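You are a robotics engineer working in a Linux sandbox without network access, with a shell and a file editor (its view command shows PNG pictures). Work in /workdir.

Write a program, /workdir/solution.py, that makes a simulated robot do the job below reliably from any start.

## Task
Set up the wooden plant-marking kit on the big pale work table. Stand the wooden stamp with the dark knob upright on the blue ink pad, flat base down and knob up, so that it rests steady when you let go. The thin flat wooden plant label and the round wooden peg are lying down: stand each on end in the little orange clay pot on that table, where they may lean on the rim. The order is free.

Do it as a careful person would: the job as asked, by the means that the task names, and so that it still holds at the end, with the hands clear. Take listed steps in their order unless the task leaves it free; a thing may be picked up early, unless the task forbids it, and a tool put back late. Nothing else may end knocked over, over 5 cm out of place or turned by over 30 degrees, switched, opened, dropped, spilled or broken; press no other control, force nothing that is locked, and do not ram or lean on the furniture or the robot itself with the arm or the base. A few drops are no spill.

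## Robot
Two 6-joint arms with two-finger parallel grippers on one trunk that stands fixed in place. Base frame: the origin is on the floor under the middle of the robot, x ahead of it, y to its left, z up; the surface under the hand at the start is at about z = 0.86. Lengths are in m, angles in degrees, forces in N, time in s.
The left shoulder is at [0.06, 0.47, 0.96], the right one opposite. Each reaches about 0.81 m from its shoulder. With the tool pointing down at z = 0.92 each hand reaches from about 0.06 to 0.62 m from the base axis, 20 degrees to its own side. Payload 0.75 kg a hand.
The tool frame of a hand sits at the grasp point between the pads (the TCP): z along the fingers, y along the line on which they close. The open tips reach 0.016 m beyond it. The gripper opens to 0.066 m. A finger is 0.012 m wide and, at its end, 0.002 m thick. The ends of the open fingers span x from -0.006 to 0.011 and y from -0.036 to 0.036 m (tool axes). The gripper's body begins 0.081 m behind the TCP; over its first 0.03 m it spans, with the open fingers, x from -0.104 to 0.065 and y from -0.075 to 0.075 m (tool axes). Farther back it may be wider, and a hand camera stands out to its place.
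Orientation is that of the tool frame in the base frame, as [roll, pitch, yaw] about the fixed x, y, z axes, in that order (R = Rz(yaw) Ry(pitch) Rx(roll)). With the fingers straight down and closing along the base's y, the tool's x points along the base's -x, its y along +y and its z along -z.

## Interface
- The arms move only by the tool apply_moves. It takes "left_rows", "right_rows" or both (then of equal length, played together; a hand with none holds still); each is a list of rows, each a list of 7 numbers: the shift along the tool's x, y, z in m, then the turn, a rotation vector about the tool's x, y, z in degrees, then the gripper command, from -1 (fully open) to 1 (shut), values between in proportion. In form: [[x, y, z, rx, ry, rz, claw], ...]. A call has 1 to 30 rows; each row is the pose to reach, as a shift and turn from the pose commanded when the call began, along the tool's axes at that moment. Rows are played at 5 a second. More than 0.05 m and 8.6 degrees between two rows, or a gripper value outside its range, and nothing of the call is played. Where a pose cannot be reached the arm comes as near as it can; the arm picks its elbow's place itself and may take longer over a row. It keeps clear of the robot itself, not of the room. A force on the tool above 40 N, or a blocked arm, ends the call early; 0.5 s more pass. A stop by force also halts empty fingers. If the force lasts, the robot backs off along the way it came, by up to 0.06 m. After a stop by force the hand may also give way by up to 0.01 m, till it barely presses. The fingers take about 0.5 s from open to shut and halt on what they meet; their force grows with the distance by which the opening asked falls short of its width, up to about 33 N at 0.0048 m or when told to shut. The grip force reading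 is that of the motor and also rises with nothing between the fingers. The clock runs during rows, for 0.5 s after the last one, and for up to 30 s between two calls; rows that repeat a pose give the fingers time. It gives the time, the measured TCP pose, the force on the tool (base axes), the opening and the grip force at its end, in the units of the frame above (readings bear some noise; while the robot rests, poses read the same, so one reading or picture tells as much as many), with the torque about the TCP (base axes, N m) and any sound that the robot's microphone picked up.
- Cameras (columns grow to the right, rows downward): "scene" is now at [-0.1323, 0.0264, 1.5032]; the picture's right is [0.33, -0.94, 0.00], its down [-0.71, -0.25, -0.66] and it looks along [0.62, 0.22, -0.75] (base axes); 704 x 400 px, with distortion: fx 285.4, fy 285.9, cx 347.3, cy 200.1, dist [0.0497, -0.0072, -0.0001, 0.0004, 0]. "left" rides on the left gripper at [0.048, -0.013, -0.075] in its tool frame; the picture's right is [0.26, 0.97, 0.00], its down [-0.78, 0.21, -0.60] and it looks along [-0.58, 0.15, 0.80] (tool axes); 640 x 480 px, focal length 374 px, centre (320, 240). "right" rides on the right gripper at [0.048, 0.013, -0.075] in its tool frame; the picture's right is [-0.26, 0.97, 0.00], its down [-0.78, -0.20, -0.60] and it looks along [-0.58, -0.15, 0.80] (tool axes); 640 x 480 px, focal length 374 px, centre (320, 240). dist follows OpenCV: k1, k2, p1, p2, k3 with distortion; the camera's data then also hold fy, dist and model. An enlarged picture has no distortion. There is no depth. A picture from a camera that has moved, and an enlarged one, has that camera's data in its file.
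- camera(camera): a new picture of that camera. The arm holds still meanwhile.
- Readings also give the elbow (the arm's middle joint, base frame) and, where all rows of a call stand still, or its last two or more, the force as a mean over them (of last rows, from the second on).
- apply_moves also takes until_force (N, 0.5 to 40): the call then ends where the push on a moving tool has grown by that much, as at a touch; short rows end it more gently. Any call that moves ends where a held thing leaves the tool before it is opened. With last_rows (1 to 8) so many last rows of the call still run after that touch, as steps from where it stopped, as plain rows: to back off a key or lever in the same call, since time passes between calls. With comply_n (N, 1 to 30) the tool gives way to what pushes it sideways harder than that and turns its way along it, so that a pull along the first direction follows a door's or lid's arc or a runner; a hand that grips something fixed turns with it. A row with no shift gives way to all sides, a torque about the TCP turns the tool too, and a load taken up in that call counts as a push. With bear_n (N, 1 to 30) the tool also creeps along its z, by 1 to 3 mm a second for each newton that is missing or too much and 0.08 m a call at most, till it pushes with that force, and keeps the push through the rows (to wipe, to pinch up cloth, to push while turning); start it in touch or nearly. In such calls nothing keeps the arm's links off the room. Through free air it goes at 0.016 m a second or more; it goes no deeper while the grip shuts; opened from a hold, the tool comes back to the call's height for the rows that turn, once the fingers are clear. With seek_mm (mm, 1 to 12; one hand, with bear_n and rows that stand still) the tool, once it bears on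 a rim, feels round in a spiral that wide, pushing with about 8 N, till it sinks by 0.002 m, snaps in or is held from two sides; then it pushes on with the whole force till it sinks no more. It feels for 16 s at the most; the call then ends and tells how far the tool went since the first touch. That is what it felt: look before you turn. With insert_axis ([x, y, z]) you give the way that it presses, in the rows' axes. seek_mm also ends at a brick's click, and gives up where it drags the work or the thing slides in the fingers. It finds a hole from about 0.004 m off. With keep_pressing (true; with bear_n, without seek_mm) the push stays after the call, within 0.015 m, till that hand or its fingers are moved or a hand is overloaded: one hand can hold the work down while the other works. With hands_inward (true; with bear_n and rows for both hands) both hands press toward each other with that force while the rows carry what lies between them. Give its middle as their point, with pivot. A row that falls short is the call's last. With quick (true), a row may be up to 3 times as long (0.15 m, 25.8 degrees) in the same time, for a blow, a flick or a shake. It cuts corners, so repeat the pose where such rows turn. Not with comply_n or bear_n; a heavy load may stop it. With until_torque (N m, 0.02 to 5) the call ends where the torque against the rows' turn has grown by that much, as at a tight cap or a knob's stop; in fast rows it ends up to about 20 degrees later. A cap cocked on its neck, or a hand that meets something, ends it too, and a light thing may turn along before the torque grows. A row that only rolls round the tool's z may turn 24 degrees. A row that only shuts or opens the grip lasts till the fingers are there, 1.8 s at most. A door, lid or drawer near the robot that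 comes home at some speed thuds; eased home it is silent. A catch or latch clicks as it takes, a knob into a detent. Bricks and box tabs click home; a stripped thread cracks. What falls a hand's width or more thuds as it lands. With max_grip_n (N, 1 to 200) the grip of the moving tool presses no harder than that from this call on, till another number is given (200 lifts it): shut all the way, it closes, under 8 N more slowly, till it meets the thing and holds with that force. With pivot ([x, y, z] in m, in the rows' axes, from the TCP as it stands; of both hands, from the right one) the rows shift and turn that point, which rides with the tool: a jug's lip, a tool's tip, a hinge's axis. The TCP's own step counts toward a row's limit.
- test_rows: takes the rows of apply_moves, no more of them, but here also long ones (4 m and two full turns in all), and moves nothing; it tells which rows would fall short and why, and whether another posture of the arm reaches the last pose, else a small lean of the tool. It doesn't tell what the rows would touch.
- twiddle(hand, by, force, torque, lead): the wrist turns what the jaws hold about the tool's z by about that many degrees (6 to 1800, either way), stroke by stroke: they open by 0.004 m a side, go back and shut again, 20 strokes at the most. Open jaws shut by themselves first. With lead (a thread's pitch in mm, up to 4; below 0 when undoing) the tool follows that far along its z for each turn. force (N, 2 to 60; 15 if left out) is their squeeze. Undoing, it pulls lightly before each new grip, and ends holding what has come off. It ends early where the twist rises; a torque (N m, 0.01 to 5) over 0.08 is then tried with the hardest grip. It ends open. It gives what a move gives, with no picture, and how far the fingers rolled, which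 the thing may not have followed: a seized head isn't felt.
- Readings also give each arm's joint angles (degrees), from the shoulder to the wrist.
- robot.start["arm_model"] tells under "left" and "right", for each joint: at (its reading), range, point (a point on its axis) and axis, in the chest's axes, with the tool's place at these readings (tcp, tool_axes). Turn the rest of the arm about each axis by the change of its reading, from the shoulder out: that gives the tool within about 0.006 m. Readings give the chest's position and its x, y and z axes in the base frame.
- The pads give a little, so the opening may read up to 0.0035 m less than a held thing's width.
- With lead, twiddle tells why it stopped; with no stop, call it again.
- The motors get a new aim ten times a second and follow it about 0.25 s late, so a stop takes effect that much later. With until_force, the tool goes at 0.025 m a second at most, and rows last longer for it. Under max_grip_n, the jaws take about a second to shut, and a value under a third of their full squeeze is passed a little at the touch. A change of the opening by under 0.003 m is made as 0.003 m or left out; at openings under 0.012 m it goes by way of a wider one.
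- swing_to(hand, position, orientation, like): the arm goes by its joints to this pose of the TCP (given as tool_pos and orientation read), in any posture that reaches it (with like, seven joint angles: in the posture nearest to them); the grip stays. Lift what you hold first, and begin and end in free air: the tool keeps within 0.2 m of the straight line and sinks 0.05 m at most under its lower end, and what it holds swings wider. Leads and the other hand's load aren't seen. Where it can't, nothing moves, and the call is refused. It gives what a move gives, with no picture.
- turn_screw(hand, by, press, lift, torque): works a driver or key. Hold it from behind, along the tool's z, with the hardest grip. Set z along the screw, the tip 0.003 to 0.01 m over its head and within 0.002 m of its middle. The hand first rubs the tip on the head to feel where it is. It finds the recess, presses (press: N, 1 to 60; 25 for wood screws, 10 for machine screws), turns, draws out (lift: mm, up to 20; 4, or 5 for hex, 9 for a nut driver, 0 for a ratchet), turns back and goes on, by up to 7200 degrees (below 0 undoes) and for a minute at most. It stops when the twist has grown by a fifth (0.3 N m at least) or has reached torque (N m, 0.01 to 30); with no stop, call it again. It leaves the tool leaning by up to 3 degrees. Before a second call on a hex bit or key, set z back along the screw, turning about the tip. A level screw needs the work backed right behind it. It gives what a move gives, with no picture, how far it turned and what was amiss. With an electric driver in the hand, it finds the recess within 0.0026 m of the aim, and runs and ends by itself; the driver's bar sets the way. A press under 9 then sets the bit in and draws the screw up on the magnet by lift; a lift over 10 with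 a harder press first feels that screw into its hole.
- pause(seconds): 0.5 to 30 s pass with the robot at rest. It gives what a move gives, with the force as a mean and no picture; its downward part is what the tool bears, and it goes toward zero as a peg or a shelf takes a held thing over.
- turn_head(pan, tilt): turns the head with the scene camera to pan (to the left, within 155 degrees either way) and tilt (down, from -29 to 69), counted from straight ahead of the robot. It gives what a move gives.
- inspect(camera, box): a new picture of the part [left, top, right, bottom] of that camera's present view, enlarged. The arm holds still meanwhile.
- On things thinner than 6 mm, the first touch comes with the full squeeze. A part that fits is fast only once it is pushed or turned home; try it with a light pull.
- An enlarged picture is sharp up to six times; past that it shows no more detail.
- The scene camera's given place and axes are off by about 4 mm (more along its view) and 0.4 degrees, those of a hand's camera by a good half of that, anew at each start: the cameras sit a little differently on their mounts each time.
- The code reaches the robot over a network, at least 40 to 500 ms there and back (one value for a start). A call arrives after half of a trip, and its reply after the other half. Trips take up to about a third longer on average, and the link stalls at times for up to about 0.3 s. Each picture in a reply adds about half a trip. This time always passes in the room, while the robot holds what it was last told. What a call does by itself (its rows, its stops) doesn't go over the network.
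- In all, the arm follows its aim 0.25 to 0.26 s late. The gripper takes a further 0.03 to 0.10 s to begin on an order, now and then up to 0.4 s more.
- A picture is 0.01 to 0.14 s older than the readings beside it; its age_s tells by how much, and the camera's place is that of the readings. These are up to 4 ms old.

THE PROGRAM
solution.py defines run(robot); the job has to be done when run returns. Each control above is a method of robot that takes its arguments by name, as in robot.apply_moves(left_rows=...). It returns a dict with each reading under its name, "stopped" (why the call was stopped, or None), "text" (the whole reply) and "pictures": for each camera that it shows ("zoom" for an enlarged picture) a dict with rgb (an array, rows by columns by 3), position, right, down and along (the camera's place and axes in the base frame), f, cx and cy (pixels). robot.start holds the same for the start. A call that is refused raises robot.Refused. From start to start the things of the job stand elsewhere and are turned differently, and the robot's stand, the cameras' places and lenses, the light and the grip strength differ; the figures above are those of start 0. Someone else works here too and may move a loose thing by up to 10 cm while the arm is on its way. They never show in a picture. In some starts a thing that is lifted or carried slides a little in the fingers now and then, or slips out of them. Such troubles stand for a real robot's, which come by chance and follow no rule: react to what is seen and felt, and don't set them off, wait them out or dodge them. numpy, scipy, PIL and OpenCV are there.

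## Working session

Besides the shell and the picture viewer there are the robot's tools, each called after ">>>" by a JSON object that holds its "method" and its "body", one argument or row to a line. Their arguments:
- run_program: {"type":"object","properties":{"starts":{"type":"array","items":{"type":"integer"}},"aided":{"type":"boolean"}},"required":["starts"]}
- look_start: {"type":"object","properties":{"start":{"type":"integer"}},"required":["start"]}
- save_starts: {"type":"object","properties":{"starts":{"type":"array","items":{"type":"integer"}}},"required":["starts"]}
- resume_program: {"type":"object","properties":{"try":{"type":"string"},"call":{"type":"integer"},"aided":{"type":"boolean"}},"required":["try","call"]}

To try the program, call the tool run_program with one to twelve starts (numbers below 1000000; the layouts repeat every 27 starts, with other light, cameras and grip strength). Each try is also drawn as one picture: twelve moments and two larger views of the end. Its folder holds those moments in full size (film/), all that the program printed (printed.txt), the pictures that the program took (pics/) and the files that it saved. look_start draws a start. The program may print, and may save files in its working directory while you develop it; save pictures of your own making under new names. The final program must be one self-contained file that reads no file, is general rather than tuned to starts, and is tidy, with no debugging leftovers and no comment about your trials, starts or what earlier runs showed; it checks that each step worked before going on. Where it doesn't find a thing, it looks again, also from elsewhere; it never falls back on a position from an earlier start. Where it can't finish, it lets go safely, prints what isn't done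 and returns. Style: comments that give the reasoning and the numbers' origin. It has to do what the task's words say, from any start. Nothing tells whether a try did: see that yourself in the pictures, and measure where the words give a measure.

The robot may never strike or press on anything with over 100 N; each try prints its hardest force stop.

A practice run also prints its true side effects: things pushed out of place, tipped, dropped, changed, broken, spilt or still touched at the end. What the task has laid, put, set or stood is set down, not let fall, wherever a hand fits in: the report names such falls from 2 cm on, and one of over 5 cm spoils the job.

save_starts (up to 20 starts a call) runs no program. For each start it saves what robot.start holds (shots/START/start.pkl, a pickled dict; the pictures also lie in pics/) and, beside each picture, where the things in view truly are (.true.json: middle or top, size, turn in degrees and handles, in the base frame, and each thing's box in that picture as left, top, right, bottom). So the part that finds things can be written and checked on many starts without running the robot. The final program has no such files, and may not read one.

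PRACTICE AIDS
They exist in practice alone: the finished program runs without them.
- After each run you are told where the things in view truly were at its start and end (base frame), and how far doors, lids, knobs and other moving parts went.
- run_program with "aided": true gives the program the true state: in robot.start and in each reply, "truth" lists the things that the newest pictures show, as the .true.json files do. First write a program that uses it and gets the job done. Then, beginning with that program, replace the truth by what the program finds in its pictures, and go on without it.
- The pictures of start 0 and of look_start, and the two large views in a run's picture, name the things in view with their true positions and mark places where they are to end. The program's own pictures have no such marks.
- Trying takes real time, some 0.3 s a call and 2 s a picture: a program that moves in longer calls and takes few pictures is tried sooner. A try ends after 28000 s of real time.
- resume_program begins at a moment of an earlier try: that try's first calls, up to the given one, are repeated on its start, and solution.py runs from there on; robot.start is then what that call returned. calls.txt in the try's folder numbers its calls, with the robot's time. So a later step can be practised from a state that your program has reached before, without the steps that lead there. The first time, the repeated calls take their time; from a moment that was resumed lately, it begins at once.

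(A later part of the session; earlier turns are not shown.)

```bash
cd /workdir && cat build.sh dev/wrap.py dev/sm.py dev/ev.py dev/lib.py dev/ed.py; ./build.sh dev; tail -5 solution.py
```

```text
#!/bin/sh
# ./build.sh [dev]
cd /workdir && cat src/a_geom.py src/b_arm.py src/c_plan.py src/d_see.py src/e_job.py > solution.py
[ "$1" = dev ] && cat dev/wrap.py >> solution.py
python3 -c "import ast;ast.parse(open('/workdir/solution.py').read())" && wc -l solution.py


# ======== development wrapper ========
import pickle, traceback, builtins, time
np.set_printoptions(precision=1, suppress=True, linewidth=200)
_LOG, _EV, _ST = [], [], {"n": 0, "t": 0, "truth": {}}
def _say(*a):
    _EV.append("%3d %5.1f " % (_ST["n"], _ST["t"]) + " ".join(str(x) for x in a))
_print = builtins.print
def print(*a):
    _say("PRINT", *a); _print(_ST["n"], *a)
class _Robot:
    def __init__(s, r): s._r = r; s.start = r.start; s.Refused = r.Refused
    def __getattr__(s, name):
        f = getattr(s._r, name)
        def call(**kw):
            rep = f(**kw); _ST["n"] += 1; _ST["t"] = rep.get("clock", _ST["t"])
            job = _ST.get("job")
            e = dict(n=_ST["n"], name=name, kw=kw, rep={k: v for k, v in rep.items() if k not in ("text", "pictures")}, pics={})
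            for k, p in rep.get("pictures", {}).items():
                e["pics"][k] = dict(p, rgb=cv2.imencode(".png", p["rgb"])[1])
            if job and e["pics"]:
                e["things"] = {k: t.pose for k, t in job.things.items() if t}
                e["arms"] = {a.side: dict(error=a.error, doubt=a.doubt, read=a.read_pose, held=a.held and (a.held.kind, a.held.pose)) for a in job.arms}
            if rep.get("stopped"): _say("STOPPED", rep["stopped"])
            _LOG.append(e); return rep
        return call
def _tap(cls, name, tell):
    f = getattr(cls, name) if cls else globals()[name]
    def g(*a, **k):
        before = tell(None, *a, **k); out = f(*a, **k); _say(name, before(out)); return out
    setattr(cls, name, g) if cls else globals().__setitem__(name, g)
def _d(a, b):
    return "%s mm %s deg" % ((place(b) - place(a)) * 1000, np.degrees(Rotation.from_matrix(b[:3, :3] @ a[:3, :3].T).as_rotvec()))
def _th(t): return "None" if t is None else "%s %s lean %.0f" % (t.kind, t.middle * 1000, t.lean)
def _look(_, job, arm, target=None):
    p = arm.pose; return lambda o: "%s %s %s %s" % (arm.side, target, sorted(o[1]), _d(p, arm.pose))
_tap(Job, "look", _look)
_tap(Job, "find", lambda _, j, k, *t: lambda o: _th(o))
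_tap(Job, "find_bounds", lambda _, j, t: lambda o: "front %.3f back %.3f %s" % (j.front, j.back, [(place(np.linalg.inv(s.inward)) * 1000, s.half[0]) for s in j.fixtures[:2]]))
_tap(Job, "in_place", lambda _, j, t, p, a: lambda o: "%s %s" % (o, t.kind))
_tap(Job, "confirm", lambda _, j, a, k: lambda o: place(o) * 1000)
def _mh(_, job, arm, pic):
    h = arm.held; return lambda o: "False" if o is None else "True tool frame foot %s, middle %s" % (_d(h.pose, o.pose), (o.middle - h.middle) * 1000)
_tap(Job, "see_hold", _mh)
_tap(Picture, "search_pot", lambda _, p, k, *a: lambda o: "%s c%.2f s%.2f" % (_th(o[0]), o[1].contrast, o[1].seen))
_tap(Job, "look_from_aside", lambda _, j, a, b: lambda o: "")
_tap(Arm, "settle", lambda _, a, pose, *r: lambda o: "%s miss %s" % (place(pose) * 1000, _d(pose, a.pose)))
def _lo(_, a, pose, d):
    p = a.pose; n = len(_LOG); z0 = a.read_pose[2, 3]
    return lambda o: "%s %s F %s steps %s" % (o, _d(pose, a.pose), _LOG[-1]["rep"][a.side + "_wrist_force"], np.diff([z0] + [e["rep"][a.side + "_tool_pos"][2] for e in _LOG[n:]]) * 1000)
_tap(Arm, "lower", _lo)
_tap(Arm, "grip", lambda _, a, o_: lambda o: "%.3f -> %.4f %s N" % (o_, a.opening, _LOG[-1]["rep"][a.side + "_grasp_force"]))
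_tap(Job, "travel", lambda _, j, a, q, *r: lambda o: "%s %s miss %s open %.4f" % (a.side, q.round(), a.joints - q, a.opening))
_tl = lambda T: np.degrees(np.arccos(-T[2, 2]))
_tap(None, "plan_transfer", lambda _, a, t, *r: lambda o: "%s %s cost %.1f tilt %.0f %s" % (a.side, t.kind, o.cost, _tl(o.grasp), "" if o.direct else "DETOUR"))
_tap(None, "plan_goal", lambda _, a, *r: lambda o: "cost %.1f tilt %.0f" % (o[0], _tl(o[1])))
def _fs(_, job, arm):
    n = len(_EV)
    def tell(o):
        del _EV[n:]; return "%s" % _th(arm.held.moved(o))
    return tell
_tap(Job, "free_spot", _fs)
_init = Job.__init__
def _init2(s, r): _init(s, r); _ST["job"] = s
Job.__init__ = _init2
_run = run
def run(robot):
    t0 = time.process_time()
    try: _run(_Robot(robot))
    except Exception: _say(traceback.format_exc()); _print(traceback.format_exc()[-900:])
    finally:
        _say("cpu %.0f" % (time.process_time() - t0))
        open("events.txt", "w").write("\n".join(_EV) + "\n"); pickle.dump(_LOG, open("log.pkl", "wb"))
# short summary of runs: python3 dev/sm.py 009
import sys,glob,re
for d in sorted(glob.glob(f'/workdir/runs/{sys.argv[1]}*'),key=lambda d:int(d.split('start')[1])):
    ev=open(d+'/events.txt').read().split('\n');o=[]
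    for l in ev:
        w=l.split()
        if len(w)<3:continue
        if w[2]=='lower':o.append('lo%s%s'%(w[3][0],re.findall(r'-?\d+\.?\d*',l.split('[')[1])[2]))
        if w[2]=='grip' and w[3]=='0.000':o.append('g%.1f'%(float(w[5])*1000))
        if w[2]=='plan_goal':o.append('c'+w[4])
        if w[2]=='see_hold' and w[3]=='False':o.append('mhNO')
        elif w[2]=='see_hold':o.append('mh'+','.join('%.0f'%float(x) for x in re.findall(r'-?\d+\.?\d*',l.split('foot')[1])[:6]))
        if w[2]=='look_from_aside':o.append('ASIDE')
        if w[2]=='in_place' and w[3]!='True':o.append('B'+w[3])
        if w[2]=='confirm' and re.search('[1-9]',l.split('confirm')[1]):o.append('SL'+l.split('confirm')[1].replace(' ',''))
        if w[2]=='search_pot':o.append('%s:%s/%s'%(w[3][0],w[-3],w[-2][1:]))
        if w[2]=='plan_transfer' and w[3]=='left':o.append('|'+w[4])
        if w[2] in('PRINT','STOPPED'):o.append('<%s %s>'%(w[0],' '.join(w[3:]).replace('Trying again: ','')[:34]))
    print(d.split('/')[-1],' '.join(o))
# evaluate aided runs from the last truth in their logs
import sys,glob,pickle,numpy as np
N={'rubber stamp':'stamp','ink pad':'pad','dolly peg':'peg','seedling pot':'pot','plant label':'label'}
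for d in sorted(glob.glob(f'/workdir/runs/{sys.argv[1]}*'),key=lambda d:int(d.split('start')[1])):
    L=pickle.load(open(d+'/log.pkl','rb'));T={};F={}
    for e in L:
        for t in e['rep'].get('truth') or []:
            if t['name'] in N:T[N[t['name']]]=t;F.setdefault(N[t['name']],t)
    c=lambda k,D=T:np.array(D[k]['centre'])*1000
    o=lambda a,b:np.hypot(*(c(a)-c(b))[:2])
    print(d.split('/')[-1],'stamp off %.0f z%.0f t%s | peg off %.0f %s | label off %.0f %s | pot moved %.0f pad %.0f'%(o('stamp','pad'),c('stamp')[2],T['stamp']['tilt'],o('peg','pot'),T['peg']['foot_top_z'],o('label','pot'),T['label']['foot_top_z'],np.hypot(*(c('pot')-c('pot',F))[:2]),np.hypot(*(c('pad')-c('pad',F))[:2])))
import sys,json,glob,pickle,time,os
sys.path.insert(0,'/workdir');from mont import mont
exec(''.join(open(f'/workdir/src/{f}.py').read() for f in('a_geom','b_arm','c_plan','d_see','e_job')))
np.set_printoptions(precision=2,suppress=True,linewidth=200)
exec(open('/workdir/dev/tp.py').read().split('\n',3)[3].split('if __name__')[0])
exec('def drawn'+open('/workdir/dev/ts.py').read().split('def drawn')[1].split('if __name__')[0])
def load(run):
    d=glob.glob(f'/workdir/runs/{run}*')[0];L=pickle.load(open(d+'/log.pkl','rb'));return {e['n']:e for e in L}
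def shot(e):
    p=list(e['pics'].values())[0];return dict(p,rgb=cv2.imdecode(p['rgb'],1))
def picture(e):
    k=list(e['pics'])[0];C=np.eye(4)
    if k in('left','right'):
        a=e['arms'][k];sg=-1 if k=='left' else 1
        C=shift(*a['error'][6:])@link_frames(sg,solve_joints(sg,a['read'])+a['error'][:6])[1]@np.linalg.inv(a['read'])
    return Picture(shot(e),C)
def known(e):
    T={k:Thing(k,p) for k,p in e['things'].items()}
    for k,a in e['arms'].items():
        sg=-1 if k=='left' else 1
        if a['held']:T[a['held'][0]]=Thing(a['held'][0],shift(*a['error'][6:])@link_frames(sg,solve_joints(sg,a['read'])+a['error'][:6])[1]@a['held'][1])
    return T
def ab(rgb):
    r,g,b=np.moveaxis(np.log(cv2.GaussianBlur(np.float32(rgb),(0,0),1)+4),-1,0);a=r-g;b=b-g;m=(g>np.percentile(g,60))
    a-=np.median(a[m]);b-=np.median(b[m])
    return [np.uint8(np.clip(128+x*500,0,255))[...,None].repeat(3,2) for x in(a,b)]
def show(items,cols=4,scale=.6,maps=True):
    ims=[];lab=[]
    for r,ns in items:
        L=load(r)
        for n in ns:
            e=L[n];P=picture(e);ims+=[drawn(shot(e),P,known(e).values())]+[cmap(P)]*maps;lab+=[f'{r} {n}']*(1+maps)
    mont(ims,cols,'/workdir/v/a.png',scale,lab)
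def sub(f,*pairs):
    s=open(f'/workdir/src/{f}.py').read()
    for a,b in pairs:
        if isinstance(a,tuple):
            i=s.index(a[0]);j=s.index(a[1],i) if a[1] else len(s);s=s[:i]+b+s[j:]
        else:
            assert s.count(a)==1,(f,a,s.count(a));s=s.replace(a,b)
    open(f'/workdir/src/{f}.py','w').write(s)
1667 solution.py
    try: _run(_Robot(robot))
    except Exception: _say(traceback.format_exc()); _print(traceback.format_exc()[-900:])
    finally:
        _say("cpu %.0f" % (time.process_time() - t0))
        open("events.txt", "w").write("\n".join(_EV) + "\n"); pickle.dump(_LOG, open("log.pkl", "wb"))
```

>>> {"method": "run_program", "body": {
  "starts": [66,67,68,69,70,71,72,73,74,75,76,77],
  "aided": true
}}

```text
start 66: the program ran to its end; ended at 226 s after 142 calls; force stops 0; side effects: none; picture: runs/020_start66/film.png
truly, at the start (base frame, m): rubber stamp middle [0.302, 0.373, 0.896], turned -96.0 degrees; ink pad middle [0.359, 0.245, 0.867], turned 13.0 degrees; dolly peg middle [0.358, -0.014, 0.867], turned 15.0 degrees; seedling pot middle [0.474, 0.092, 0.894], turned -123.0 degrees; plant label middle [0.309, 0.146, 0.862], turned -49.0 degrees; nutcracker ram middle [0.7, -0.52, 1.05], slid to 0.0 (shut 0.0, open 0.06); grain mill crank middle [0.647, 0.457, 0.965], turned to 0.0 degrees (shut 0.0, open 360.0); citrus press ram middle [0.7, -0.3, 1.122], slid to 0.0 (shut 0.0, open 0.075)
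truly, at the end (base frame, m): rubber stamp middle [0.353, 0.249, 0.911], turned -156.0 degrees; ink pad middle [0.359, 0.245, 0.867], turned 13.0 degrees; dolly peg middle [0.466, 0.075, 0.913], turned 55.0 degrees; seedling pot middle [0.474, 0.092, 0.894], turned -123.0 degrees; plant label middle [0.472, 0.116, 0.921], turned 3.0 degrees
truly, parts that move: nutcracker ram slides from 0 (shut) to 60 (open) mm: 0 at the start, 0 to 0 on the way, 0 at the end; grain mill crank turns from 0 (shut) to 360 (open) degrees: 0 at the start, 0 to 0 on the way, 0 at the end; citrus press ram slides from 0 (shut) to 75 (open) mm: 0 at the start, 0 to 0 on the way, 0 at the end; coffee mill crank turns from 0 (shut) to 360 (open) degrees: 0 at the start, 0 to 0 on the way, 0 at the end
142 Done: the stamp stands on the pad, the peg and the label in the pot.

start 67: the program ran to its end; ended at 230 s after 154 calls; force stops 0; side effects: none; picture: runs/020_start67/film.png
truly, at the start (base frame, m): rubber stamp middle [0.405, 0.103, 0.896], turned -140.0 degrees; ink pad middle [0.555, 0.071, 0.867], turned -73.0 degrees; dolly peg middle [0.412, -0.38, 0.867], turned 67.0 degrees; seedling pot middle [0.558, -0.18, 0.894], turned 178.0 degrees; plant label middle [0.248, -0.199, 0.862], turned 41.0 degrees; grain mill crank middle [0.597, 0.357, 0.965], turned to 0.0 degrees (shut 0.0, open 360.0); citrus press ram middle [0.65, -0.4, 1.122], slid to 0.0 (shut 0.0, open 0.075); coffee mill crank middle [0.619, -0.04, 1.051], turned to 0.0 degrees (shut 0.0, open 360.0); drinking glass middle [0.65, -0.4, 0.91], turned -71.0 degrees; pottery mug middle [0.696, -0.169, 0.906], turned -140.0 degrees
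truly, at the end (base frame, m): rubber stamp middle [0.558, 0.071, 0.911], turned -92.0 degrees; ink pad middle [0.555, 0.071, 0.867], turned -73.0 degrees; dolly peg middle [0.578, -0.181, 0.914], turned -176.0 degrees; seedling pot middle [0.559, -0.18, 0.894], turned 178.0 degrees; plant label middle [0.551, -0.205, 0.922], turned -25.0 degrees; nutcracker ram middle [0.65, -0.62, 1.05], slid to 0.0 (shut 0.0, open 0.06); citrus press ram middle [0.65, -0.4, 1.122], slid to 0.0 (shut 0.0, open 0.075)
truly, parts that move: grain mill crank turns from 0 (shut) to 360 (open) degrees: 0 at the start, 0 to 0 on the way, 0 at the end; citrus press ram slides from 0 (shut) to 75 (open) mm: 0 at the start, 0 to 0 on the way, 0 at the end; coffee mill crank turns from 0 (shut) to 360 (open) degrees: 0 at the start, 0 to 0 on the way, 0 at the end; nutcracker ram slides from 0 (shut) to 60 (open) mm: 0 at the start, 0 to 0 on the way, 0 at the end; nutcracker lever turns from 0 (shut) to 110 (open) degrees: 0 at the start, 0 to 0 on the way, 0 at the end; citrus press lever turns from 0 (shut) to 110 (open) degrees: 0 at the start, 0 to 0 on the way, 0 at the end
100 Trying again: the label is not where it was.
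154 Done: the stamp stands on the pad, the peg and the label in the pot.

start 68: the program ran to its end; ended at 210 s after 160 calls; force stops 0; side effects: none; picture: runs/020_start68/film.png
truly, at the start (base frame, m): rubber stamp middle [0.31, 0.077, 0.896], turned 163.0 degrees; ink pad middle [0.477, 0.168, 0.867], turned 100.0 degrees; dolly peg middle [0.574, -0.245, 0.867], turned 135.0 degrees; seedling pot middle [0.578, -0.072, 0.894], turned 107.0 degrees; plant label middle [0.306, -0.134, 0.862], turned -70.0 degrees; coffee mill crank middle [0.669, -0.24, 1.051], turned to 0.0 degrees (shut 0.0, open 360.0); grain mill crank middle [0.647, 0.157, 0.965], turned to 0.0 degrees (shut 0.0, open 360.0)
truly, at the end (base frame, m): rubber stamp middle [0.476, 0.169, 0.911], turned 117.0 degrees; ink pad middle [0.477, 0.168, 0.867], turned 100.0 degrees; dolly peg middle [0.575, -0.054, 0.915], turned 78.0 degrees; seedling pot middle [0.578, -0.072, 0.894], turned 107.0 degrees; plant label middle [0.562, -0.093, 0.924], turned -37.0 degrees
truly, parts that move: coffee mill crank turns from 0 (shut) to 360 (open) degrees: 0 at the start, 0 to 0 on the way, 0 at the end; grain mill crank turns from 0 (shut) to 360 (open) degrees: 0 at the start, 0 to 0 on the way, 0 at the end; citrus press ram slides from 0 (shut) to 75 (open) mm: 0 at the start, 0 to 0 on the way, 0 at the end
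160 Done: the stamp stands on the pad, the peg and the label in the pot.

start 69: the program ran to its end; ended at 192 s after 140 calls; force stops 0; side effects: none; picture: runs/020_start69/film.png
truly, at the start (base frame, m): rubber stamp middle [0.275, 0.407, 0.896], turned 80.0 degrees; ink pad middle [0.525, 0.296, 0.867], turned 124.0 degrees; dolly peg middle [0.37, 0.016, 0.867], turned -136.0 degrees; seedling pot middle [0.394, 0.186, 0.894], turned 83.0 degrees; plant label middle [0.286, 0.1, 0.862], turned -174.0 degrees; grain mill crank middle [0.597, 0.357, 0.965], turned to 0.0 degrees (shut 0.0, open 360.0); citrus press ram middle [0.65, -0.4, 1.122], slid to 0.0 (shut 0.0, open 0.075); nutcracker ram middle [0.65, -0.62, 1.05], slid to 0.0 (shut 0.0, open 0.06); citrus press lever middle [0.716, -0.436, 1.294], turned to 0.0 degrees (shut 0.0, open 110.0); drinking glass middle [0.65, -0.4, 0.91], turned -71.0 degrees
truly, at the end (base frame, m): rubber stamp middle [0.523, 0.294, 0.911], turned 138.0 degrees; ink pad middle [0.525, 0.296, 0.867], turned 124.0 degrees; dolly peg middle [0.387, 0.169, 0.915], turned -124.0 degrees; seedling pot middle [0.394, 0.186, 0.894], turned 83.0 degrees; plant label middle [0.392, 0.212, 0.922], turned -168.0 degrees; nutcracker ram middle [0.65, -0.62, 1.05], slid to 0.0 (shut 0.0, open 0.06); citrus press ram middle [0.65, -0.4, 1.122], slid to 0.0 (shut 0.0, open 0.075); grain mill crank middle [0.597, 0.357, 0.965], turned to 0.0 degrees (shut 0.0, open 360.0)
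truly, parts that move: grain mill crank turns from 0 (shut) to 360 (open) degrees: 0 at the start, 0 to 0 on the way, 0 at the end; citrus press ram slides from 0 (shut) to 75 (open) mm: 0 at the start, 0 to 0 on the way, 0 at the end; nutcracker ram slides from 0 (shut) to 60 (open) mm: 0 at the start, 0 to 0 on the way, 0 at the end; citrus press lever turns from 0 (shut) to 110 (open) degrees: 0 at the start, 0 to 0 on the way, 0 at the end; coffee mill crank turns from 0 (shut) to 360 (open) degrees: 0 at the start, 0 to 0 on the way, 0 at the end
140 Done: the stamp stands on the pad, the peg and the label in the pot.

start 70: the program ran to its end; ended at 250 s after 146 calls; force stops 0; side effects: none; picture: runs/020_start70/film.png
truly, at the start (base frame, m): rubber stamp middle [0.443, 0.151, 0.896], turned 88.0 degrees; ink pad middle [0.52, 0.255, 0.867], turned 56.0 degrees; dolly peg middle [0.431, -0.23, 0.867], turned -64.0 degrees; seedling pot middle [0.56, -0.071, 0.894], turned -117.0 degrees; plant label middle [0.329, 0.092, 0.862], turned 105.0 degrees; coffee mill crank middle [0.619, -0.04, 1.051], turned to 0.0 degrees (shut 0.0, open 360.0); grain mill crank middle [0.597, 0.358, 0.965], turned to 0.0 degrees (shut 0.0, open 360.0)
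truly, at the end (base frame, m): rubber stamp middle [0.521, 0.255, 0.911], turned 72.0 degrees; ink pad middle [0.52, 0.255, 0.867], turned 56.0 degrees; dolly peg middle [0.583, -0.08, 0.915], turned -32.0 degrees; seedling pot middle [0.566, -0.067, 0.894], turned -129.0 degrees; plant label middle [0.553, -0.089, 0.923], turned -30.0 degrees; nutcracker ram middle [0.65, -0.62, 1.05], slid to 0.0 (shut 0.0, open 0.06); citrus press ram middle [0.65, -0.4, 1.122], slid to 0.0 (shut 0.0, open 0.075)
truly, parts that move: coffee mill crank turns from 0 (shut) to 360 (open) degrees: 0 at the start, 0 to 0 on the way, 0 at the end; grain mill crank turns from 0 (shut) to 360 (open) degrees: 0 at the start, 0 to 0 on the way, 0 at the end; nutcracker ram slides from 0 (shut) to 60 (open) mm: 0 at the start, 0 to 0 on the way, 0 at the end; citrus press ram slides from 0 (shut) to 75 (open) mm: 0 at the start, 0 to 0 on the way, 0 at the end; citrus press lever turns from 0 (shut) to 110 (open) degrees: 0 at the start, 0 to 0 on the way, 0 at the end; nutcracker lever turns from 0 (shut) to 110 (open) degrees: 0 at the start, 0 to 0 on the way, 0 at the end
146 Done: the stamp stands on the pad, the peg and the label in the pot.

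start 71: the program ran to its end; ended at 217 s after 150 calls; force stops 0; side effects: none; picture: runs/020_start71/film.png
truly, at the start (base frame, m): rubber stamp middle [0.423, 0.107, 0.896], turned -19.0 degrees; ink pad middle [0.517, 0.082, 0.867], turned 55.0 degrees; dolly peg middle [0.493, -0.228, 0.867], turned -177.0 degrees; seedling pot middle [0.5, -0.063, 0.894], turned 87.0 degrees; plant label middle [0.418, -0.047, 0.862], turned -13.0 degrees; coffee mill crank middle [0.619, 0.06, 1.051], turned to 0.0 degrees (shut 0.0, open 360.0); citrus press ram middle [0.65, -0.3, 1.122], slid to 0.0 (shut 0.0, open 0.075); drinking glass middle [0.65, -0.3, 0.91], turned -71.0 degrees
truly, at the end (base frame, m): rubber stamp middle [0.517, 0.085, 0.911], turned 57.0 degrees; ink pad middle [0.517, 0.082, 0.867], turned 55.0 degrees; dolly peg middle [0.48, -0.065, 0.915], turned 174.0 degrees; seedling pot middle [0.5, -0.063, 0.894], turned 87.0 degrees; plant label middle [0.526, -0.059, 0.923], turned 105.0 degrees; nutcracker ram middle [0.65, -0.52, 1.05], slid to 0.0 (shut 0.0, open 0.06); grain mill crank middle [0.597, 0.457, 0.965], turned to 0.0 degrees (shut 0.0, open 360.0)
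truly, parts that move: coffee mill crank turns from 0 (shut) to 360 (open) degrees: 0 at the start, 0 to 0 on the way, 0 at the end; citrus press ram slides from 0 (shut) to 75 (open) mm: 0 at the start, 0 to 0 on the way, 0 at the end; grain mill crank turns from 0 (shut) to 360 (open) degrees: 0 at the start, 0 to 0 on the way, 0 at the end; nutcracker ram slides from 0 (shut) to 60 (open) mm: 0 at the start, 0 to 0 on the way, 0 at the end; nutcracker lever turns from 0 (shut) to 110 (open) degrees: 0 at the start, 0 to 0 on the way, 0 at the end; citrus press lever turns from 0 (shut) to 110 (open) degrees: 0 at the start, 0 to 0 on the way, 0 at the end; passata mill crank turns from 0 (shut) to 360 (open) degrees: 0 at the start, 0 to 0 on the way, 0 at the end
57 Trying again: the peg is not where it was.
150 Done: the stamp stands on the pad, the peg and the label in the pot.

start 72: the program ran to its end; ended at 173 s after 135 calls; force stops 0; side effects: none; picture: runs/020_start72/film.png
truly, at the start (base frame, m): rubber stamp middle [0.298, 0.355, 0.896], turned -20.0 degrees; ink pad middle [0.368, 0.471, 0.867], turned -79.0 degrees; dolly peg middle [0.438, 0.045, 0.867], turned -1.0 degrees; seedling pot middle [0.485, 0.221, 0.894], turned -96.0 degrees; plant label middle [0.276, 0.202, 0.862], turned 152.0 degrees; citrus press ram middle [0.65, -0.35, 1.122], slid to 0.0 (shut 0.0, open 0.075); nutcracker ram middle [0.65, -0.57, 1.05], slid to 0.0 (shut 0.0, open 0.06); grain mill crank middle [0.597, 0.407, 0.965], turned to 0.0 degrees (shut 0.0, open 360.0); nutcracker lever middle [0.715, -0.606, 1.182], turned to 0.0 degrees (shut 0.0, open 110.0); citrus press lever middle [0.716, -0.386, 1.294], turned to 0.0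 degrees (shut 0.0, open 110.0); drinking glass middle [0.65, -0.35, 0.91], turned -71.0 degrees
truly, at the end (base frame, m): rubber stamp middle [0.366, 0.47, 0.911], turned -61.0 degrees; ink pad middle [0.368, 0.471, 0.867], turned -79.0 degrees; dolly peg middle [0.491, 0.208, 0.911], turned 95.0 degrees; seedling pot middle [0.485, 0.221, 0.894], turned -97.0 degrees; plant label middle [0.472, 0.248, 0.934], turned -159.0 degrees; nutcracker ram middle [0.65, -0.57, 1.05], slid to 0.0 (shut 0.0, open 0.06); grain mill crank middle [0.597, 0.407, 0.965], turned to 0.0 degrees (shut 0.0, open 360.0)
truly, parts that move: citrus press ram slides from 0 (shut) to 75 (open) mm: 0 at the start, 0 to 0 on the way, 0 at the end; nutcracker ram slides from 0 (shut) to 60 (open) mm: 0 at the start, 0 to 0 on the way, 0 at the end; grain mill crank turns from 0 (shut) to 360 (open) degrees: 0 at the start, 0 to 0 on the way, 0 at the end; nutcracker lever turns from 0 (shut) to 110 (open) degrees: 0 at the start, 0 to 0 on the way, 0 at the end; citrus press lever turns from 0 (shut) to 110 (open) degrees: 0 at the start, 0 to 0 on the way, 0 at the end; coffee mill crank turns from 0 (shut) to 360 (open) degrees: 0 at the start, 0 to 0 on the way, 0 at the end
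135 Done: the stamp stands on the pad, the peg and the label in the pot.

start 73: the program ran to its end; ended at 257 s after 146 calls; force stops 0; side effects: none; picture: runs/020_start73/film.png
truly, at the start (base frame, m): rubber stamp middle [0.383, 0.142, 0.896], turned 15.0 degrees; ink pad middle [0.495, 0.124, 0.867], turned -62.0 degrees; dolly peg middle [0.483, -0.238, 0.867], turned 41.0 degrees; seedling pot middle [0.513, -0.119, 0.894], turned 10.0 degrees; plant label middle [0.387, -0.083, 0.862], turned -9.0 degrees; coffee mill crank middle [0.669, 0.06, 1.051], turned to 0.0 degrees (shut 0.0, open 360.0)
truly, at the end (base frame, m): rubber stamp middle [0.494, 0.125, 0.911], turned -48.0 degrees; ink pad middle [0.495, 0.124, 0.867], turned -62.0 degrees; dolly peg middle [0.495, -0.125, 0.913], turned 18.0 degrees; seedling pot middle [0.513, -0.119, 0.894], turned 10.0 degrees; plant label middle [0.505, -0.095, 0.923], turned -162.0 degrees
truly, parts that move: coffee mill crank turns from 0 (shut) to 360 (open) degrees: 0 at the start, 0 to 0 on the way, 0 at the end; grain mill crank turns from 0 (shut) to 360 (open) degrees: 0 at the start, 0 to 0 on the way, 0 at the end; nutcracker ram slides from 0 (shut) to 60 (open) mm: 0 at the start, 0 to 0 on the way, 0 at the end; citrus press ram slides from 0 (shut) to 75 (open) mm: 0 at the start, 0 to 0 on the way, 0 at the end; nutcracker lever turns from 0 (shut) to 110 (open) degrees: 0 at the start, 0 to 0 on the way, 0 at the end; citrus press lever turns from 0 (shut) to 110 (open) degrees: 0 at the start, 0 to 0 on the way, 0 at the end; passata mill crank turns from 0 (shut) to 360 (open) degrees: 0 at the start, 0 to 0 on the way, 0 at the end
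53 Trying again: the peg is not where it was.
146 Done: the stamp stands on the pad, the peg and the label in the pot.

start 74: the program ran to its end; ended at 240 s after 164 calls; force stops 0; side effects: none; picture: runs/020_start74/film.png
truly, at the start (base frame, m): rubber stamp middle [0.379, 0.096, 0.896], turned -99.0 degrees; ink pad middle [0.487, 0.003, 0.867], turned 72.0 degrees; dolly peg middle [0.507, -0.284, 0.867], turned -118.0 degrees; seedling pot middle [0.477, -0.147, 0.894], turned 29.0 degrees; plant label middle [0.315, -0.02, 0.862], turned 172.0 degrees; coffee mill crank middle [0.669, 0.06, 1.051], turned to 0.0 degrees (shut 0.0, open 360.0); citrus press ram middle [0.7, -0.3, 1.122], slid to 0.0 (shut 0.0, open 0.075)
truly, at the end (base frame, m): rubber stamp middle [0.488, 0.002, 0.911], turned -116.0 degrees; ink pad middle [0.487, 0.003, 0.867], turned 72.0 degrees; dolly peg middle [0.475, -0.128, 0.915], turned 98.0 degrees; seedling pot middle [0.477, -0.147, 0.894], turned 29.0 degrees; plant label middle [0.48, -0.172, 0.921], turned 6.0 degrees
truly, parts that move: coffee mill crank turns from 0 (shut) to 360 (open) degrees: 0 at the start, 0 to 0 on the way, 0 at the end; citrus press ram slides from 0 (shut) to 75 (open) mm: 0 at the start, 0 to 0 on the way, 0 at the end; grain mill crank turns from 0 (shut) to 360 (open) degrees: 0 at the start, 0 to 0 on the way, 0 at the end; citrus press lever turns from 0 (shut) to 110 (open) degrees: 0 at the start, 0 to 0 on the way, 0 at the end; nutcracker ram slides from 0 (shut) to 60 (open) mm: 0 at the start, 0 to 0 on the way, 0 at the end; nutcracker lever turns from 0 (shut) to 110 (open) degrees: 0 at the start, 0 to 0 on the way, 0 at the end
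56 Trying again: the peg is not where it was.
164 Done: the stamp stands on the pad, the peg and the label in the pot.

start 75: the program ran to its end; ended at 235 s after 164 calls; force stops 0; side effects: none; picture: runs/020_start75/film.png
truly, at the start (base frame, m): rubber stamp middle [0.381, 0.322, 0.896], turned 51.0 degrees; ink pad middle [0.536, 0.352, 0.867], turned 15.0 degrees; dolly peg middle [0.369, -0.144, 0.867], turned -72.0 degrees; seedling pot middle [0.61, 0.137, 0.894], turned -81.0 degrees; plant label middle [0.474, 0.136, 0.862], turned 139.0 degrees; coffee mill crank middle [0.619, 0.06, 1.051], turned to 0.0 degrees (shut 0.0, open 360.0); grain mill crank middle [0.597, 0.457, 0.965], turned to 0.0 degrees (shut 0.0, open 360.0); citrus press ram middle [0.65, -0.3, 1.122], slid to 0.0 (shut 0.0, open 0.075)
truly, at the end (base frame, m): rubber stamp middle [0.542, 0.355, 0.911], turned 27.0 degrees; ink pad middle [0.536, 0.352, 0.867], turned 15.0 degrees; dolly peg middle [0.6, 0.155, 0.913], turned -65.0 degrees; seedling pot middle [0.61, 0.135, 0.894], turned -81.0 degrees; plant label middle [0.61, 0.116, 0.926], turned -127.0 degrees; grain mill crank middle [0.597, 0.457, 0.965], turned to 0.0 degrees (shut 0.0, open 360.0); nutcracker ram middle [0.65, -0.52, 1.05], slid to 0.0 (shut 0.0, open 0.06)
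truly, parts that move: coffee mill crank turns from 0 (shut) to 360 (open) degrees: 0 at the start, 0 to 0 on the way, 0 at the end; grain mill crank turns from 0 (shut) to 360 (open) degrees: 0 at the start, 0 to 0 on the way, 0 at the end; citrus press ram slides from 0 (shut) to 75 (open) mm: 0 at the start, 0 to 0 on the way, 0 at the end; nutcracker ram slides from 0 (shut) to 60 (open) mm: 0 at the start, 0 to 0 on the way, 0 at the end; nutcracker lever turns from 0 (shut) to 110 (open) degrees: 0 at the start, 0 to 0 on the way, 0 at the end
164 Done: the stamp stands on the pad, the peg and the label in the pot.

start 76: the program ran to its end; ended at 221 s after 150 calls; force stops 0; side effects: none; picture: runs/020_start76/film.png
truly, at the start (base frame, m): rubber stamp middle [0.244, -0.144, 0.896], turned -129.0 degrees; ink pad middle [0.581, -0.018, 0.867], turned 162.0 degrees; dolly peg middle [0.447, -0.423, 0.867], turned -52.0 degrees; seedling pot middle [0.423, -0.225, 0.894], turned -95.0 degrees; plant label middle [0.287, -0.053, 0.862], turned 169.0 degrees; grain mill crank middle [0.597, 0.357, 0.965], turned to 0.0 degrees (shut 0.0, open 360.0); coffee mill crank middle [0.619, -0.04, 1.051], turned to 0.0 degrees (shut 0.0, open 360.0); drinking glass middle [0.65, -0.4, 0.91], turned -71.0 degrees
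truly, at the end (base frame, m): rubber stamp middle [0.573, -0.006, 0.911], turned 178.0 degrees; ink pad middle [0.581, -0.018, 0.867], turned 162.0 degrees; dolly peg middle [0.413, -0.212, 0.912], turned -53.0 degrees; seedling pot middle [0.423, -0.225, 0.894], turned -95.0 degrees; plant label middle [0.428, -0.252, 0.923], turned 17.0 degrees; nutcracker ram middle [0.65, -0.62, 1.05], slid to 0.0 (shut 0.0, open 0.06); citrus press ram middle [0.65, -0.4, 1.122], slid to 0.0 (shut 0.0, open 0.075); grain mill crank middle [0.597, 0.357, 0.965], turned to 0.0 degrees (shut 0.0, open 360.0)
truly, parts that move: grain mill crank turns from 0 (shut) to 360 (open) degrees: 0 at the start, 0 to 0 on the way, 0 at the end; coffee mill crank turns from 0 (shut) to 360 (open) degrees: 0 at the start, 0 to 0 on the way, 0 at the end; nutcracker ram slides from 0 (shut) to 60 (open) mm: 0 at the start, 0 to 0 on the way, 0 at the end; citrus press ram slides from 0 (shut) to 75 (open) mm: 0 at the start, 0 to 0 on the way, 0 at the end; nutcracker lever turns from 0 (shut) to 110 (open) degrees: 0 at the start, 0 to 0 on the way, 0 at the end; citrus press lever turns from 0 (shut) to 110 (open) degrees: 0 at the start, 0 to 0 on the way, 0 at the end
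150 Done: the stamp stands on the pad, the peg and the label in the pot.

start 77: the program ran to its end; ended at 279 s after 200 calls; force stops 0; side effects: none; picture: runs/020_start77/film.png
truly, at the start (base frame, m): rubber stamp middle [0.251, 0.01, 0.896], turned 48.0 degrees; ink pad middle [0.41, 0.145, 0.867], turned -179.0 degrees; dolly peg middle [0.461, -0.224, 0.867], turned 48.0 degrees; seedling pot middle [0.359, -0.065, 0.894], turned -167.0 degrees; plant label middle [0.286, -0.122, 0.862], turned 168.0 degrees; coffee mill crank middle [0.619, 0.01, 1.051], turned to 0.0 degrees (shut 0.0, open 360.0); citrus press ram middle [0.65, -0.35, 1.122], slid to 0.0 (shut 0.0, open 0.075); drinking glass middle [0.65, -0.35, 0.91], turned -71.0 degrees
truly, at the end (base frame, m): rubber stamp middle [0.409, 0.144, 0.911], turned 15.0 degrees; ink pad middle [0.41, 0.145, 0.867], turned -179.0 degrees; dolly peg middle [0.342, -0.056, 0.916], turned 148.0 degrees; seedling pot middle [0.359, -0.065, 0.894], turned -167.0 degrees; plant label middle [0.372, -0.087, 0.921], turned 37.0 degrees; nutcracker ram middle [0.65, -0.57, 1.05], slid to 0.0 (shut 0.0, open 0.06); grain mill crank middle [0.597, 0.407, 0.965], turned to 0.0 degrees (shut 0.0, open 360.0)
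truly, parts that move: coffee mill crank turns from 0 (shut) to 360 (open) degrees: 0 at the start, 0 to 0 on the way, 0 at the end; citrus press ram slides from 0 (shut) to 75 (open) mm: 0 at the start, 0 to 0 on the way, 0 at the end; grain mill crank turns from 0 (shut) to 360 (open) degrees: 0 at the start, 0 to 0 on the way, 0 at the end; nutcracker ram slides from 0 (shut) to 60 (open) mm: 0 at the start, 0 to 0 on the way, 0 at the end; citrus press lever turns from 0 (shut) to 110 (open) degrees: 0 at the start, 0 to 0 on the way, 0 at the end; nutcracker lever turns from 0 (shut) to 110 (open) degrees: 0 at the start, 0 to 0 on the way, 0 at the end
105 Trying again: the label is not where it was.
134 Trying again: the right arm was stopped (stopped in row 6 (right hand): the held thing left the tool; the commanded pose is now the measured one).
200 Done: the stamp stands on the pad, the peg and the label in the pot.
```

```bash
cd /workdir && python3 dev/sm.py 020; python3 dev/ev.py 020; ls runs/020_start72 runs/020_start72/film; tail -42 runs/020_start72/events.txt | cut -c1-220
```

```text
020_start66 |stamp g22.8 c0.5 mh-2,-1,3,0,-5,2 c0.1 mh-3,-2,1,3,1,3 mh-0,1,1,1,0,1 loF-7.4 |label |peg loT0.9 g10.8 c0.9 mh-3,3,1,-0,1,1 mh-2,1,-0,-0,-1,0 loT-1.4 p:17/0.51 |label loT0.2 g16.8 c1.7 mh0,2,0,-0,1,1 mh2,-2,0,-0,-0,-1 loT-1.3 p:24/0.84 l:23/0.85 p:17/0.47 <142 Done: the stamp stands on the pad,>
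020_start67 |stamp g22.5 c0.5 mh-3,-1,-1,1,2,1 mh0,-1,-1,1,2,1 loT1.3 |label |peg loT5.7 g10.8 c1.1 mh-7,-4,3,0,-3,-1 mhNO loT-2.6 p:19/0.65 |label BNone <100 the label is not where it was.> p:19/0.66 |label loT1.2 g16.8 c3.4 mh-4,-2,4,0,-0,-0 mh1,0,-0,-0,1,-0 loT1.3 p:11/0.65 l:21/0.85 p:11/0.65 <154 Done: the stamp stands on the pad,>
020_start68 |stamp g24.4 c0.7 mh3,-0,3,-1,3,-1 mh-0,0,-0,-0,-0,-0 loT-2.9 |label |peg loT-2.7 g10.9 c2.5 mh-1,-0,4,0,-1,-0 mhNO loT-1.6 p:18/0.80 |label loT-4.4 g16.9 c3.4 mhNO p:18/0.74 mh-2,-1,-2,0,-0,-0 ASIDE c3.3 mh2,-1,-1,0,0,-0 mh-1,-0,-0,-0,0,-0 loF-3.5 p:18/0.80 l:17/0.76 l:17/0.76 <160 Done: the stamp stands on the pad,>
020_start69 |stamp g22.3 c0.7 mh-2,-1,6,0,1,0 mh2,-1,1,0,-1,0 loT-1.9 |label |peg loT1.4 g11.0 c2.2 mh-6,2,13,-0,-10,0 c1.9 mh1,-0,-2,-0,1,0 mh-16,1,25,-0,-19,0 loT1.2 p:17/0.64 |label loT-3. g16.9 c1.7 mh-9,1,21,0,-9,0 c0.6 mh1,0,-1,-0,1,0 mh-1,-2,3,0,-2,-1 loF-4.1 p:19/0.75 l:20/0.79 p:16/0.60 <140 Done: the stamp stands on the pad,>
020_start70 |stamp g22.6 c0.3 mh2,-0,-1,0,0,-1 mh-0,-0,1,0,-1,-0 loT0.5 |label |peg loT1.2 g10.9 c5.8 mh-5,-2,-2,0,-1,-0 mhNO BFalse mh3,0,-0,0,1,-1 ASIDE c7.0 mh-3,-1,1,0,-1,-0 mhNO loT2.5 p:13/0.67 |label loT-1. g16.8 c3.1 mh-4,-1,1,0,-1,0 mh-2,-0,0,-0,0,-0 loF-3. p:14/0.61 l:18/0.53 l:18/0.53 <146 Done: the stamp stands on the pad,>
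020_start71 |stamp g23.6 c2.6 mh-0,-1,0,0,1,-1 mh1,-0,1,0,-0,-0 loT-0.6 |label |peg BFalse <57 the peg is not where it was.> |label |peg loT-3.2 g12.8 c1.9 mh0,2,-2,-0,-1,-1 mh1,0,1,0,2,-0 loF-2.8 p:16/0.71 |label loT-5.3 g16.7 c2.0 mh2,-0,-1,-0,0,0 mhNO loT-1.4 p:17/0.43 l:25/0.65 p:161/0.60 <150 Done: the stamp stands on the pad,>
020_start72 |stamp g24.3 c0.7 mh-2,-0,2,0,-2,-0 mh0,-0,0,-0,0,-0 loT-3.7 |label |peg loT-0.7 g10.7 c0.9 mh3,1,2,-0,1,0 mh-2,0,5,-0,-3,0 loF-5.4 p:27/0.58 |label loT-4.8 g16.8 c2.5 mh-2,0,4,0,-2,0 mh1,-1,-1,-0,2,-0 loT9.4 p:29/0.70 l:26/0.70 p:22/0.48 <135 Done: the stamp stands on the pad,>
020_start73 |stamp g23.4 c0.7 mh0,0,1,-1,-0,1 mh0,0,1,-0,0,0 loT-0.6 |label |peg BFalse <53 the peg is not where it was.> |label |peg loT-2.8 g10.9 c1.0 mh1,0,1,-0,1,-0 mh-1,-0,-0,-0,-0,-0 loT-0.6 p:17/0.71 |label loT1.8 g16.8 c3.0 mh1,1,-0,-0,0,0 mh0,0,-0,0,0,0 loF-3.2 p:17/0.72 l:18/0.77 p:17/0.72 <146 Done: the stamp stands on the pad,>
020_start74 |stamp g22.6 c0.1 mh-3,-0,2,0,-2,-0 mh-1,-0,0,-0,-1,-0 loT-1.1 |label |peg BFalse <56 the peg is not where it was.> |label |peg loT1.4 g10.9 c2.6 mhNO mh-1,-1,-0,0,-0,-0 ASIDE c1.7 mh1,0,0,-0,0,0 mhNO loT-0.9 p:14/0.68 |label loT-0.8 g17.0 c1.5 mhNO p:14/0.66 mh-2,-4,-2,1,-0,-1 ASIDE c1.1 mh2,1,-1,-0,0,0 mh0,-1,-3,0,1,-0 loT-2.4 p:23/0.68 l:25/0.81 p:14/0.69 <164 Done: the stamp stands on the pad,>
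020_start75 |stamp g23.5 c0.4 mh-1,1,-6,2,-5,-0 c0.2 mh-1,-1,-2,1,-2,-0 mh-0,-0,-1,0,0,1 loT2.8 |label |peg loT2.6 g10.9 c4.2 mhNO mh-1,-1,-2,0,1,0 ASIDE c4.6 mh1,0,5,0,0,0 mh-1,-0,-0,0,0,0 loT-1.7 p:17/0.79 |label loT1. g16.9 c6.2 mh-0,-0,1,0,-1,-0 mhNO loT-2.6 p:17/0.76 l:11/0.66 l:11/0.66 <164 Done: the stamp stands on the pad,>
020_start76 |stamp g26.2 c8.3 mh9,-3,9,1,-6,1 c10.6 mh-1,2,2,0,-1,1 mh1,2,2,-1,-1,1 loT-5.2 |label |peg loT3.5 g10.9 c0.9 mh-2,-2,-4,0,-0,-1 mh-0,-0,-1,0,1,0 loT-2.4 p:160/0.68 |label loT-2.4 g16.8 c2.7 mhNO p:160/0.69 mh-1,-0,7,0,-4,-0 ASIDE c2.7 mh-0,-0,-0,-0,0,-0 mh-3,-3,-6,0,1,-1 loT-2.3 p:160/0.69 l:24/0.79 p:160/0.69 <150 Done: the stamp stands on the pad,>
020_start77 |stamp g22.6 c0.6 mh-2,-3,2,0,-6,1 c0.1 mh-2,-2,1,1,-3,0 mh-2,2,0,-1,-2,-0 loT-1.4 |label |peg loT3.3 g10.7 c2.3 mh2,2,-0,-0,-1,-0 mh-6,-8,-11,0,1,-2 loF-3.5 p:11/0.85 |label BFalse <105 the label is not where it was.> p:11/0.85 |label loT1. g16.6 <134 stopped in row 6 (right hand): the> <134 the right arm was stopped (stopped> p:11/0.85 |label loT-0.9 g16.6 c1.3 mhNO p:11/0.86 mh-2,0,4,-0,-2,-0 ASIDE c1.2 mh3,-2,-1,0,2,-1 mh2,-2,-3,0,2,-1 loF-3.6 p:11/0.84 l:20/0.84 l:20/0.84 <200 Done: the stamp stands on the pad,>
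020_start66 stamp off 7 z911 t0 | peg off 19 [0.862, 0.964] | label off 24 [0.865, 0.978] | pot moved 0 pad 0
020_start67 stamp off 3 z911 t0 | peg off 19 [0.863, 0.964] | label off 26 [0.865, 0.979] | pot moved 1 pad 0
020_start68 stamp off 1 z911 t0 | peg off 18 [0.865, 0.965] | label off 26 [0.865, 0.982] | pot moved 0 pad 0
020_start69 stamp off 3 z911 t0 | peg off 18 [0.865, 0.965] | label off 26 [0.865, 0.978] | pot moved 0 pad 0
020_start70 stamp off 1 z911 t0 | peg off 21 [0.865, 0.966] | label off 26 [0.865, 0.981] | pot moved 7 pad 0
020_start71 stamp off 3 z911 t0 | peg off 20 [0.865, 0.966] | label off 26 [0.865, 0.982] | pot moved 0 pad 0
020_start72 stamp off 2 z911 t0 | peg off 14 [0.862, 0.96] | label off 30 [0.877, 0.991] | pot moved 0 pad 0
020_start73 stamp off 1 z911 t0 | peg off 19 [0.863, 0.964] | label off 25 [0.865, 0.982] | pot moved 0 pad 0
020_start74 stamp off 1 z911 t0 | peg off 19 [0.865, 0.966] | label off 25 [0.865, 0.976] | pot moved 0 pad 0
020_start75 stamp off 7 z911 t0 | peg off 22 [0.863, 0.964] | label off 19 [0.865, 0.986] | pot moved 2 pad 0
020_start76 stamp off 14 z911 t0 | peg off 16 [0.861, 0.962] | label off 27 [0.865, 0.982] | pot moved 0 pad 0
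020_start77 stamp off 1 z911 t0 | peg off 19 [0.865, 0.966] | label off 26 [0.865, 0.977] | pot moved 0 pad 0
runs/020_start72:
calls.txt
events.txt
film
film.png
log.pkl
pics
printed.txt
solution.py

runs/020_start72/film:
00_0s.png
01_10s.png
02_29s.png
03_41s.png
04_53s.png
05_69s.png
06_85s.png
07_96s.png
08_109s.png
09_128s.png
10_154s.png
11_173s.png
 87 110.7 find stamp [371.3 461.3 911. ] lean 0
 87 110.7 find None
 87 110.7 find label [281.9 196.1 862. ] lean 90
 88 110.7 search_pot peg [493.7 197.2 911.8] lean 27 c0.58 s0.61
 88 110.7 plan_transfer left label cost 2.0 tilt 20 
 88 110.7 plan_transfer right label cost 9.1 tilt 28 DETOUR
 90 122.2 travel left [ 77. -10. 109. -25.  87. -23.] miss [ 0.1  0.2  0.2 -0.8  0.1  1.6] open 0.0658
 91 122.2 look left label ['label', 'pot'] [4.  1.  0.8] mm [ 0.1 -0.5  0.3] deg
 91 122.2 confirm [-0. -0. -0.]
 92 124.1 travel left [ 67.  14. 101. -16.  79. -46.] miss [ 0.9 -0.5  0.9 -0.2 -0.2  0.2] open 0.0658
 93 125.3 grip 0.044 -> 0.0437 0.1 N
 94 125.3 look left label ['label'] [-1.6  0.1 -1.6] mm [ 0.1 -0.2 -0.1] deg
 94 125.3 confirm [-0. -0. -0.]
 96 127.2 settle [257.  149.7 895.9] miss [ 2.4 -0.4 -0.5] mm [ 0.2 -0.2  0.1] deg
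 97 127.2 look left label ['label'] [-0.4 -0.4 -1.5] mm [ 0.1 -0.1 -0. ] deg
 97 127.2 confirm [-0. -0. -0.]
101 130.6 settle [258.1 147.1 889.9] miss [ 1.  -0.   1.7] mm [-0.  -0.4 -0.2] deg
110 137.5 lower True [ 0.5  2.5 -4.8] mm [ 1.6  0.1 -0.2] deg F [-4.5, 8.9, 1.2] steps [-3.4 -3.6 -3.5 -3.2 -3.2 -2.7 -1.4 -0.1  0.4]
111 139.0 grip 0.000 -> 0.0168 32.3 N
112 140.8 plan_goal cost 2.5 tilt 77
114 147.4 travel left [   4.    5.  113.   87.   66. -118.] miss [-0.2  0.2 -0.4 -0.   0.4  0.1] open 0.0168
115 147.4 look left pot [] [0. 0. 0.] mm [0. 0. 0.] deg
116 147.4 in_place True pot
116 147.4 see_hold True tool frame foot [-2.4  0.4  4. ] mm [ 0.4 -1.5  0.3] deg, middle [-1.8  0.2  2.6]
117 148.5 settle [ 471.4  254.8 1059.5] miss [-0.1 -0.9  1.5] mm [-0.1 -0.3 -0.1] deg
119 151.2 settle [471.4 254.8 984.5] miss [1.2 1.1 0.5] mm [-0.5 -0.1  0.5] deg
120 151.2 see_hold True tool frame foot [ 0.9 -0.7 -0.7] mm [-0.2  1.5 -0.5] deg, middle [ 0.3 -0.3  0.8]
120 151.2 in_place True pot
126 156.4 lower True [2.8 1.3 9.4] mm [-1.1  0.9  1. ] deg F [-4.9, 2.5, 5.1] steps [-0.1 -0.6 -0.2 -0.4 -0.1  0.3]
127 157.8 grip 0.034 -> 0.0340 0.0 N
130 167.7 travel left [-26. -26.  95.   0. 111. -26.] miss [-1.3 -0.6 -0.3  0.5  0.7 -0.9] open 0.0340
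131 169.1 grip 0.066 -> 0.0660 0.1 N
133 169.1 find pad [374.7 462.7 867.5] lean 0
133 169.1 find pot [491.4 214.8 894. ] lean 0
134 169.1 find stamp [371.3 461.3 911. ] lean 0
134 169.1 find None
134 169.1 find None
135 169.1 search_pot peg [478.6 228.2 910.4] lean 29 c0.70 s0.45
135 169.1 search_pot label [475.8 232.9 920.6] lean 26 c0.70 s0.69
135 169.1 search_pot peg [499.  196.6 913.3] lean 22 c0.48 s0.74
135 169.1 PRINT Done: the stamp stands on the pad, the peg and the label in the pot.
135 169.1 cpu 27
```

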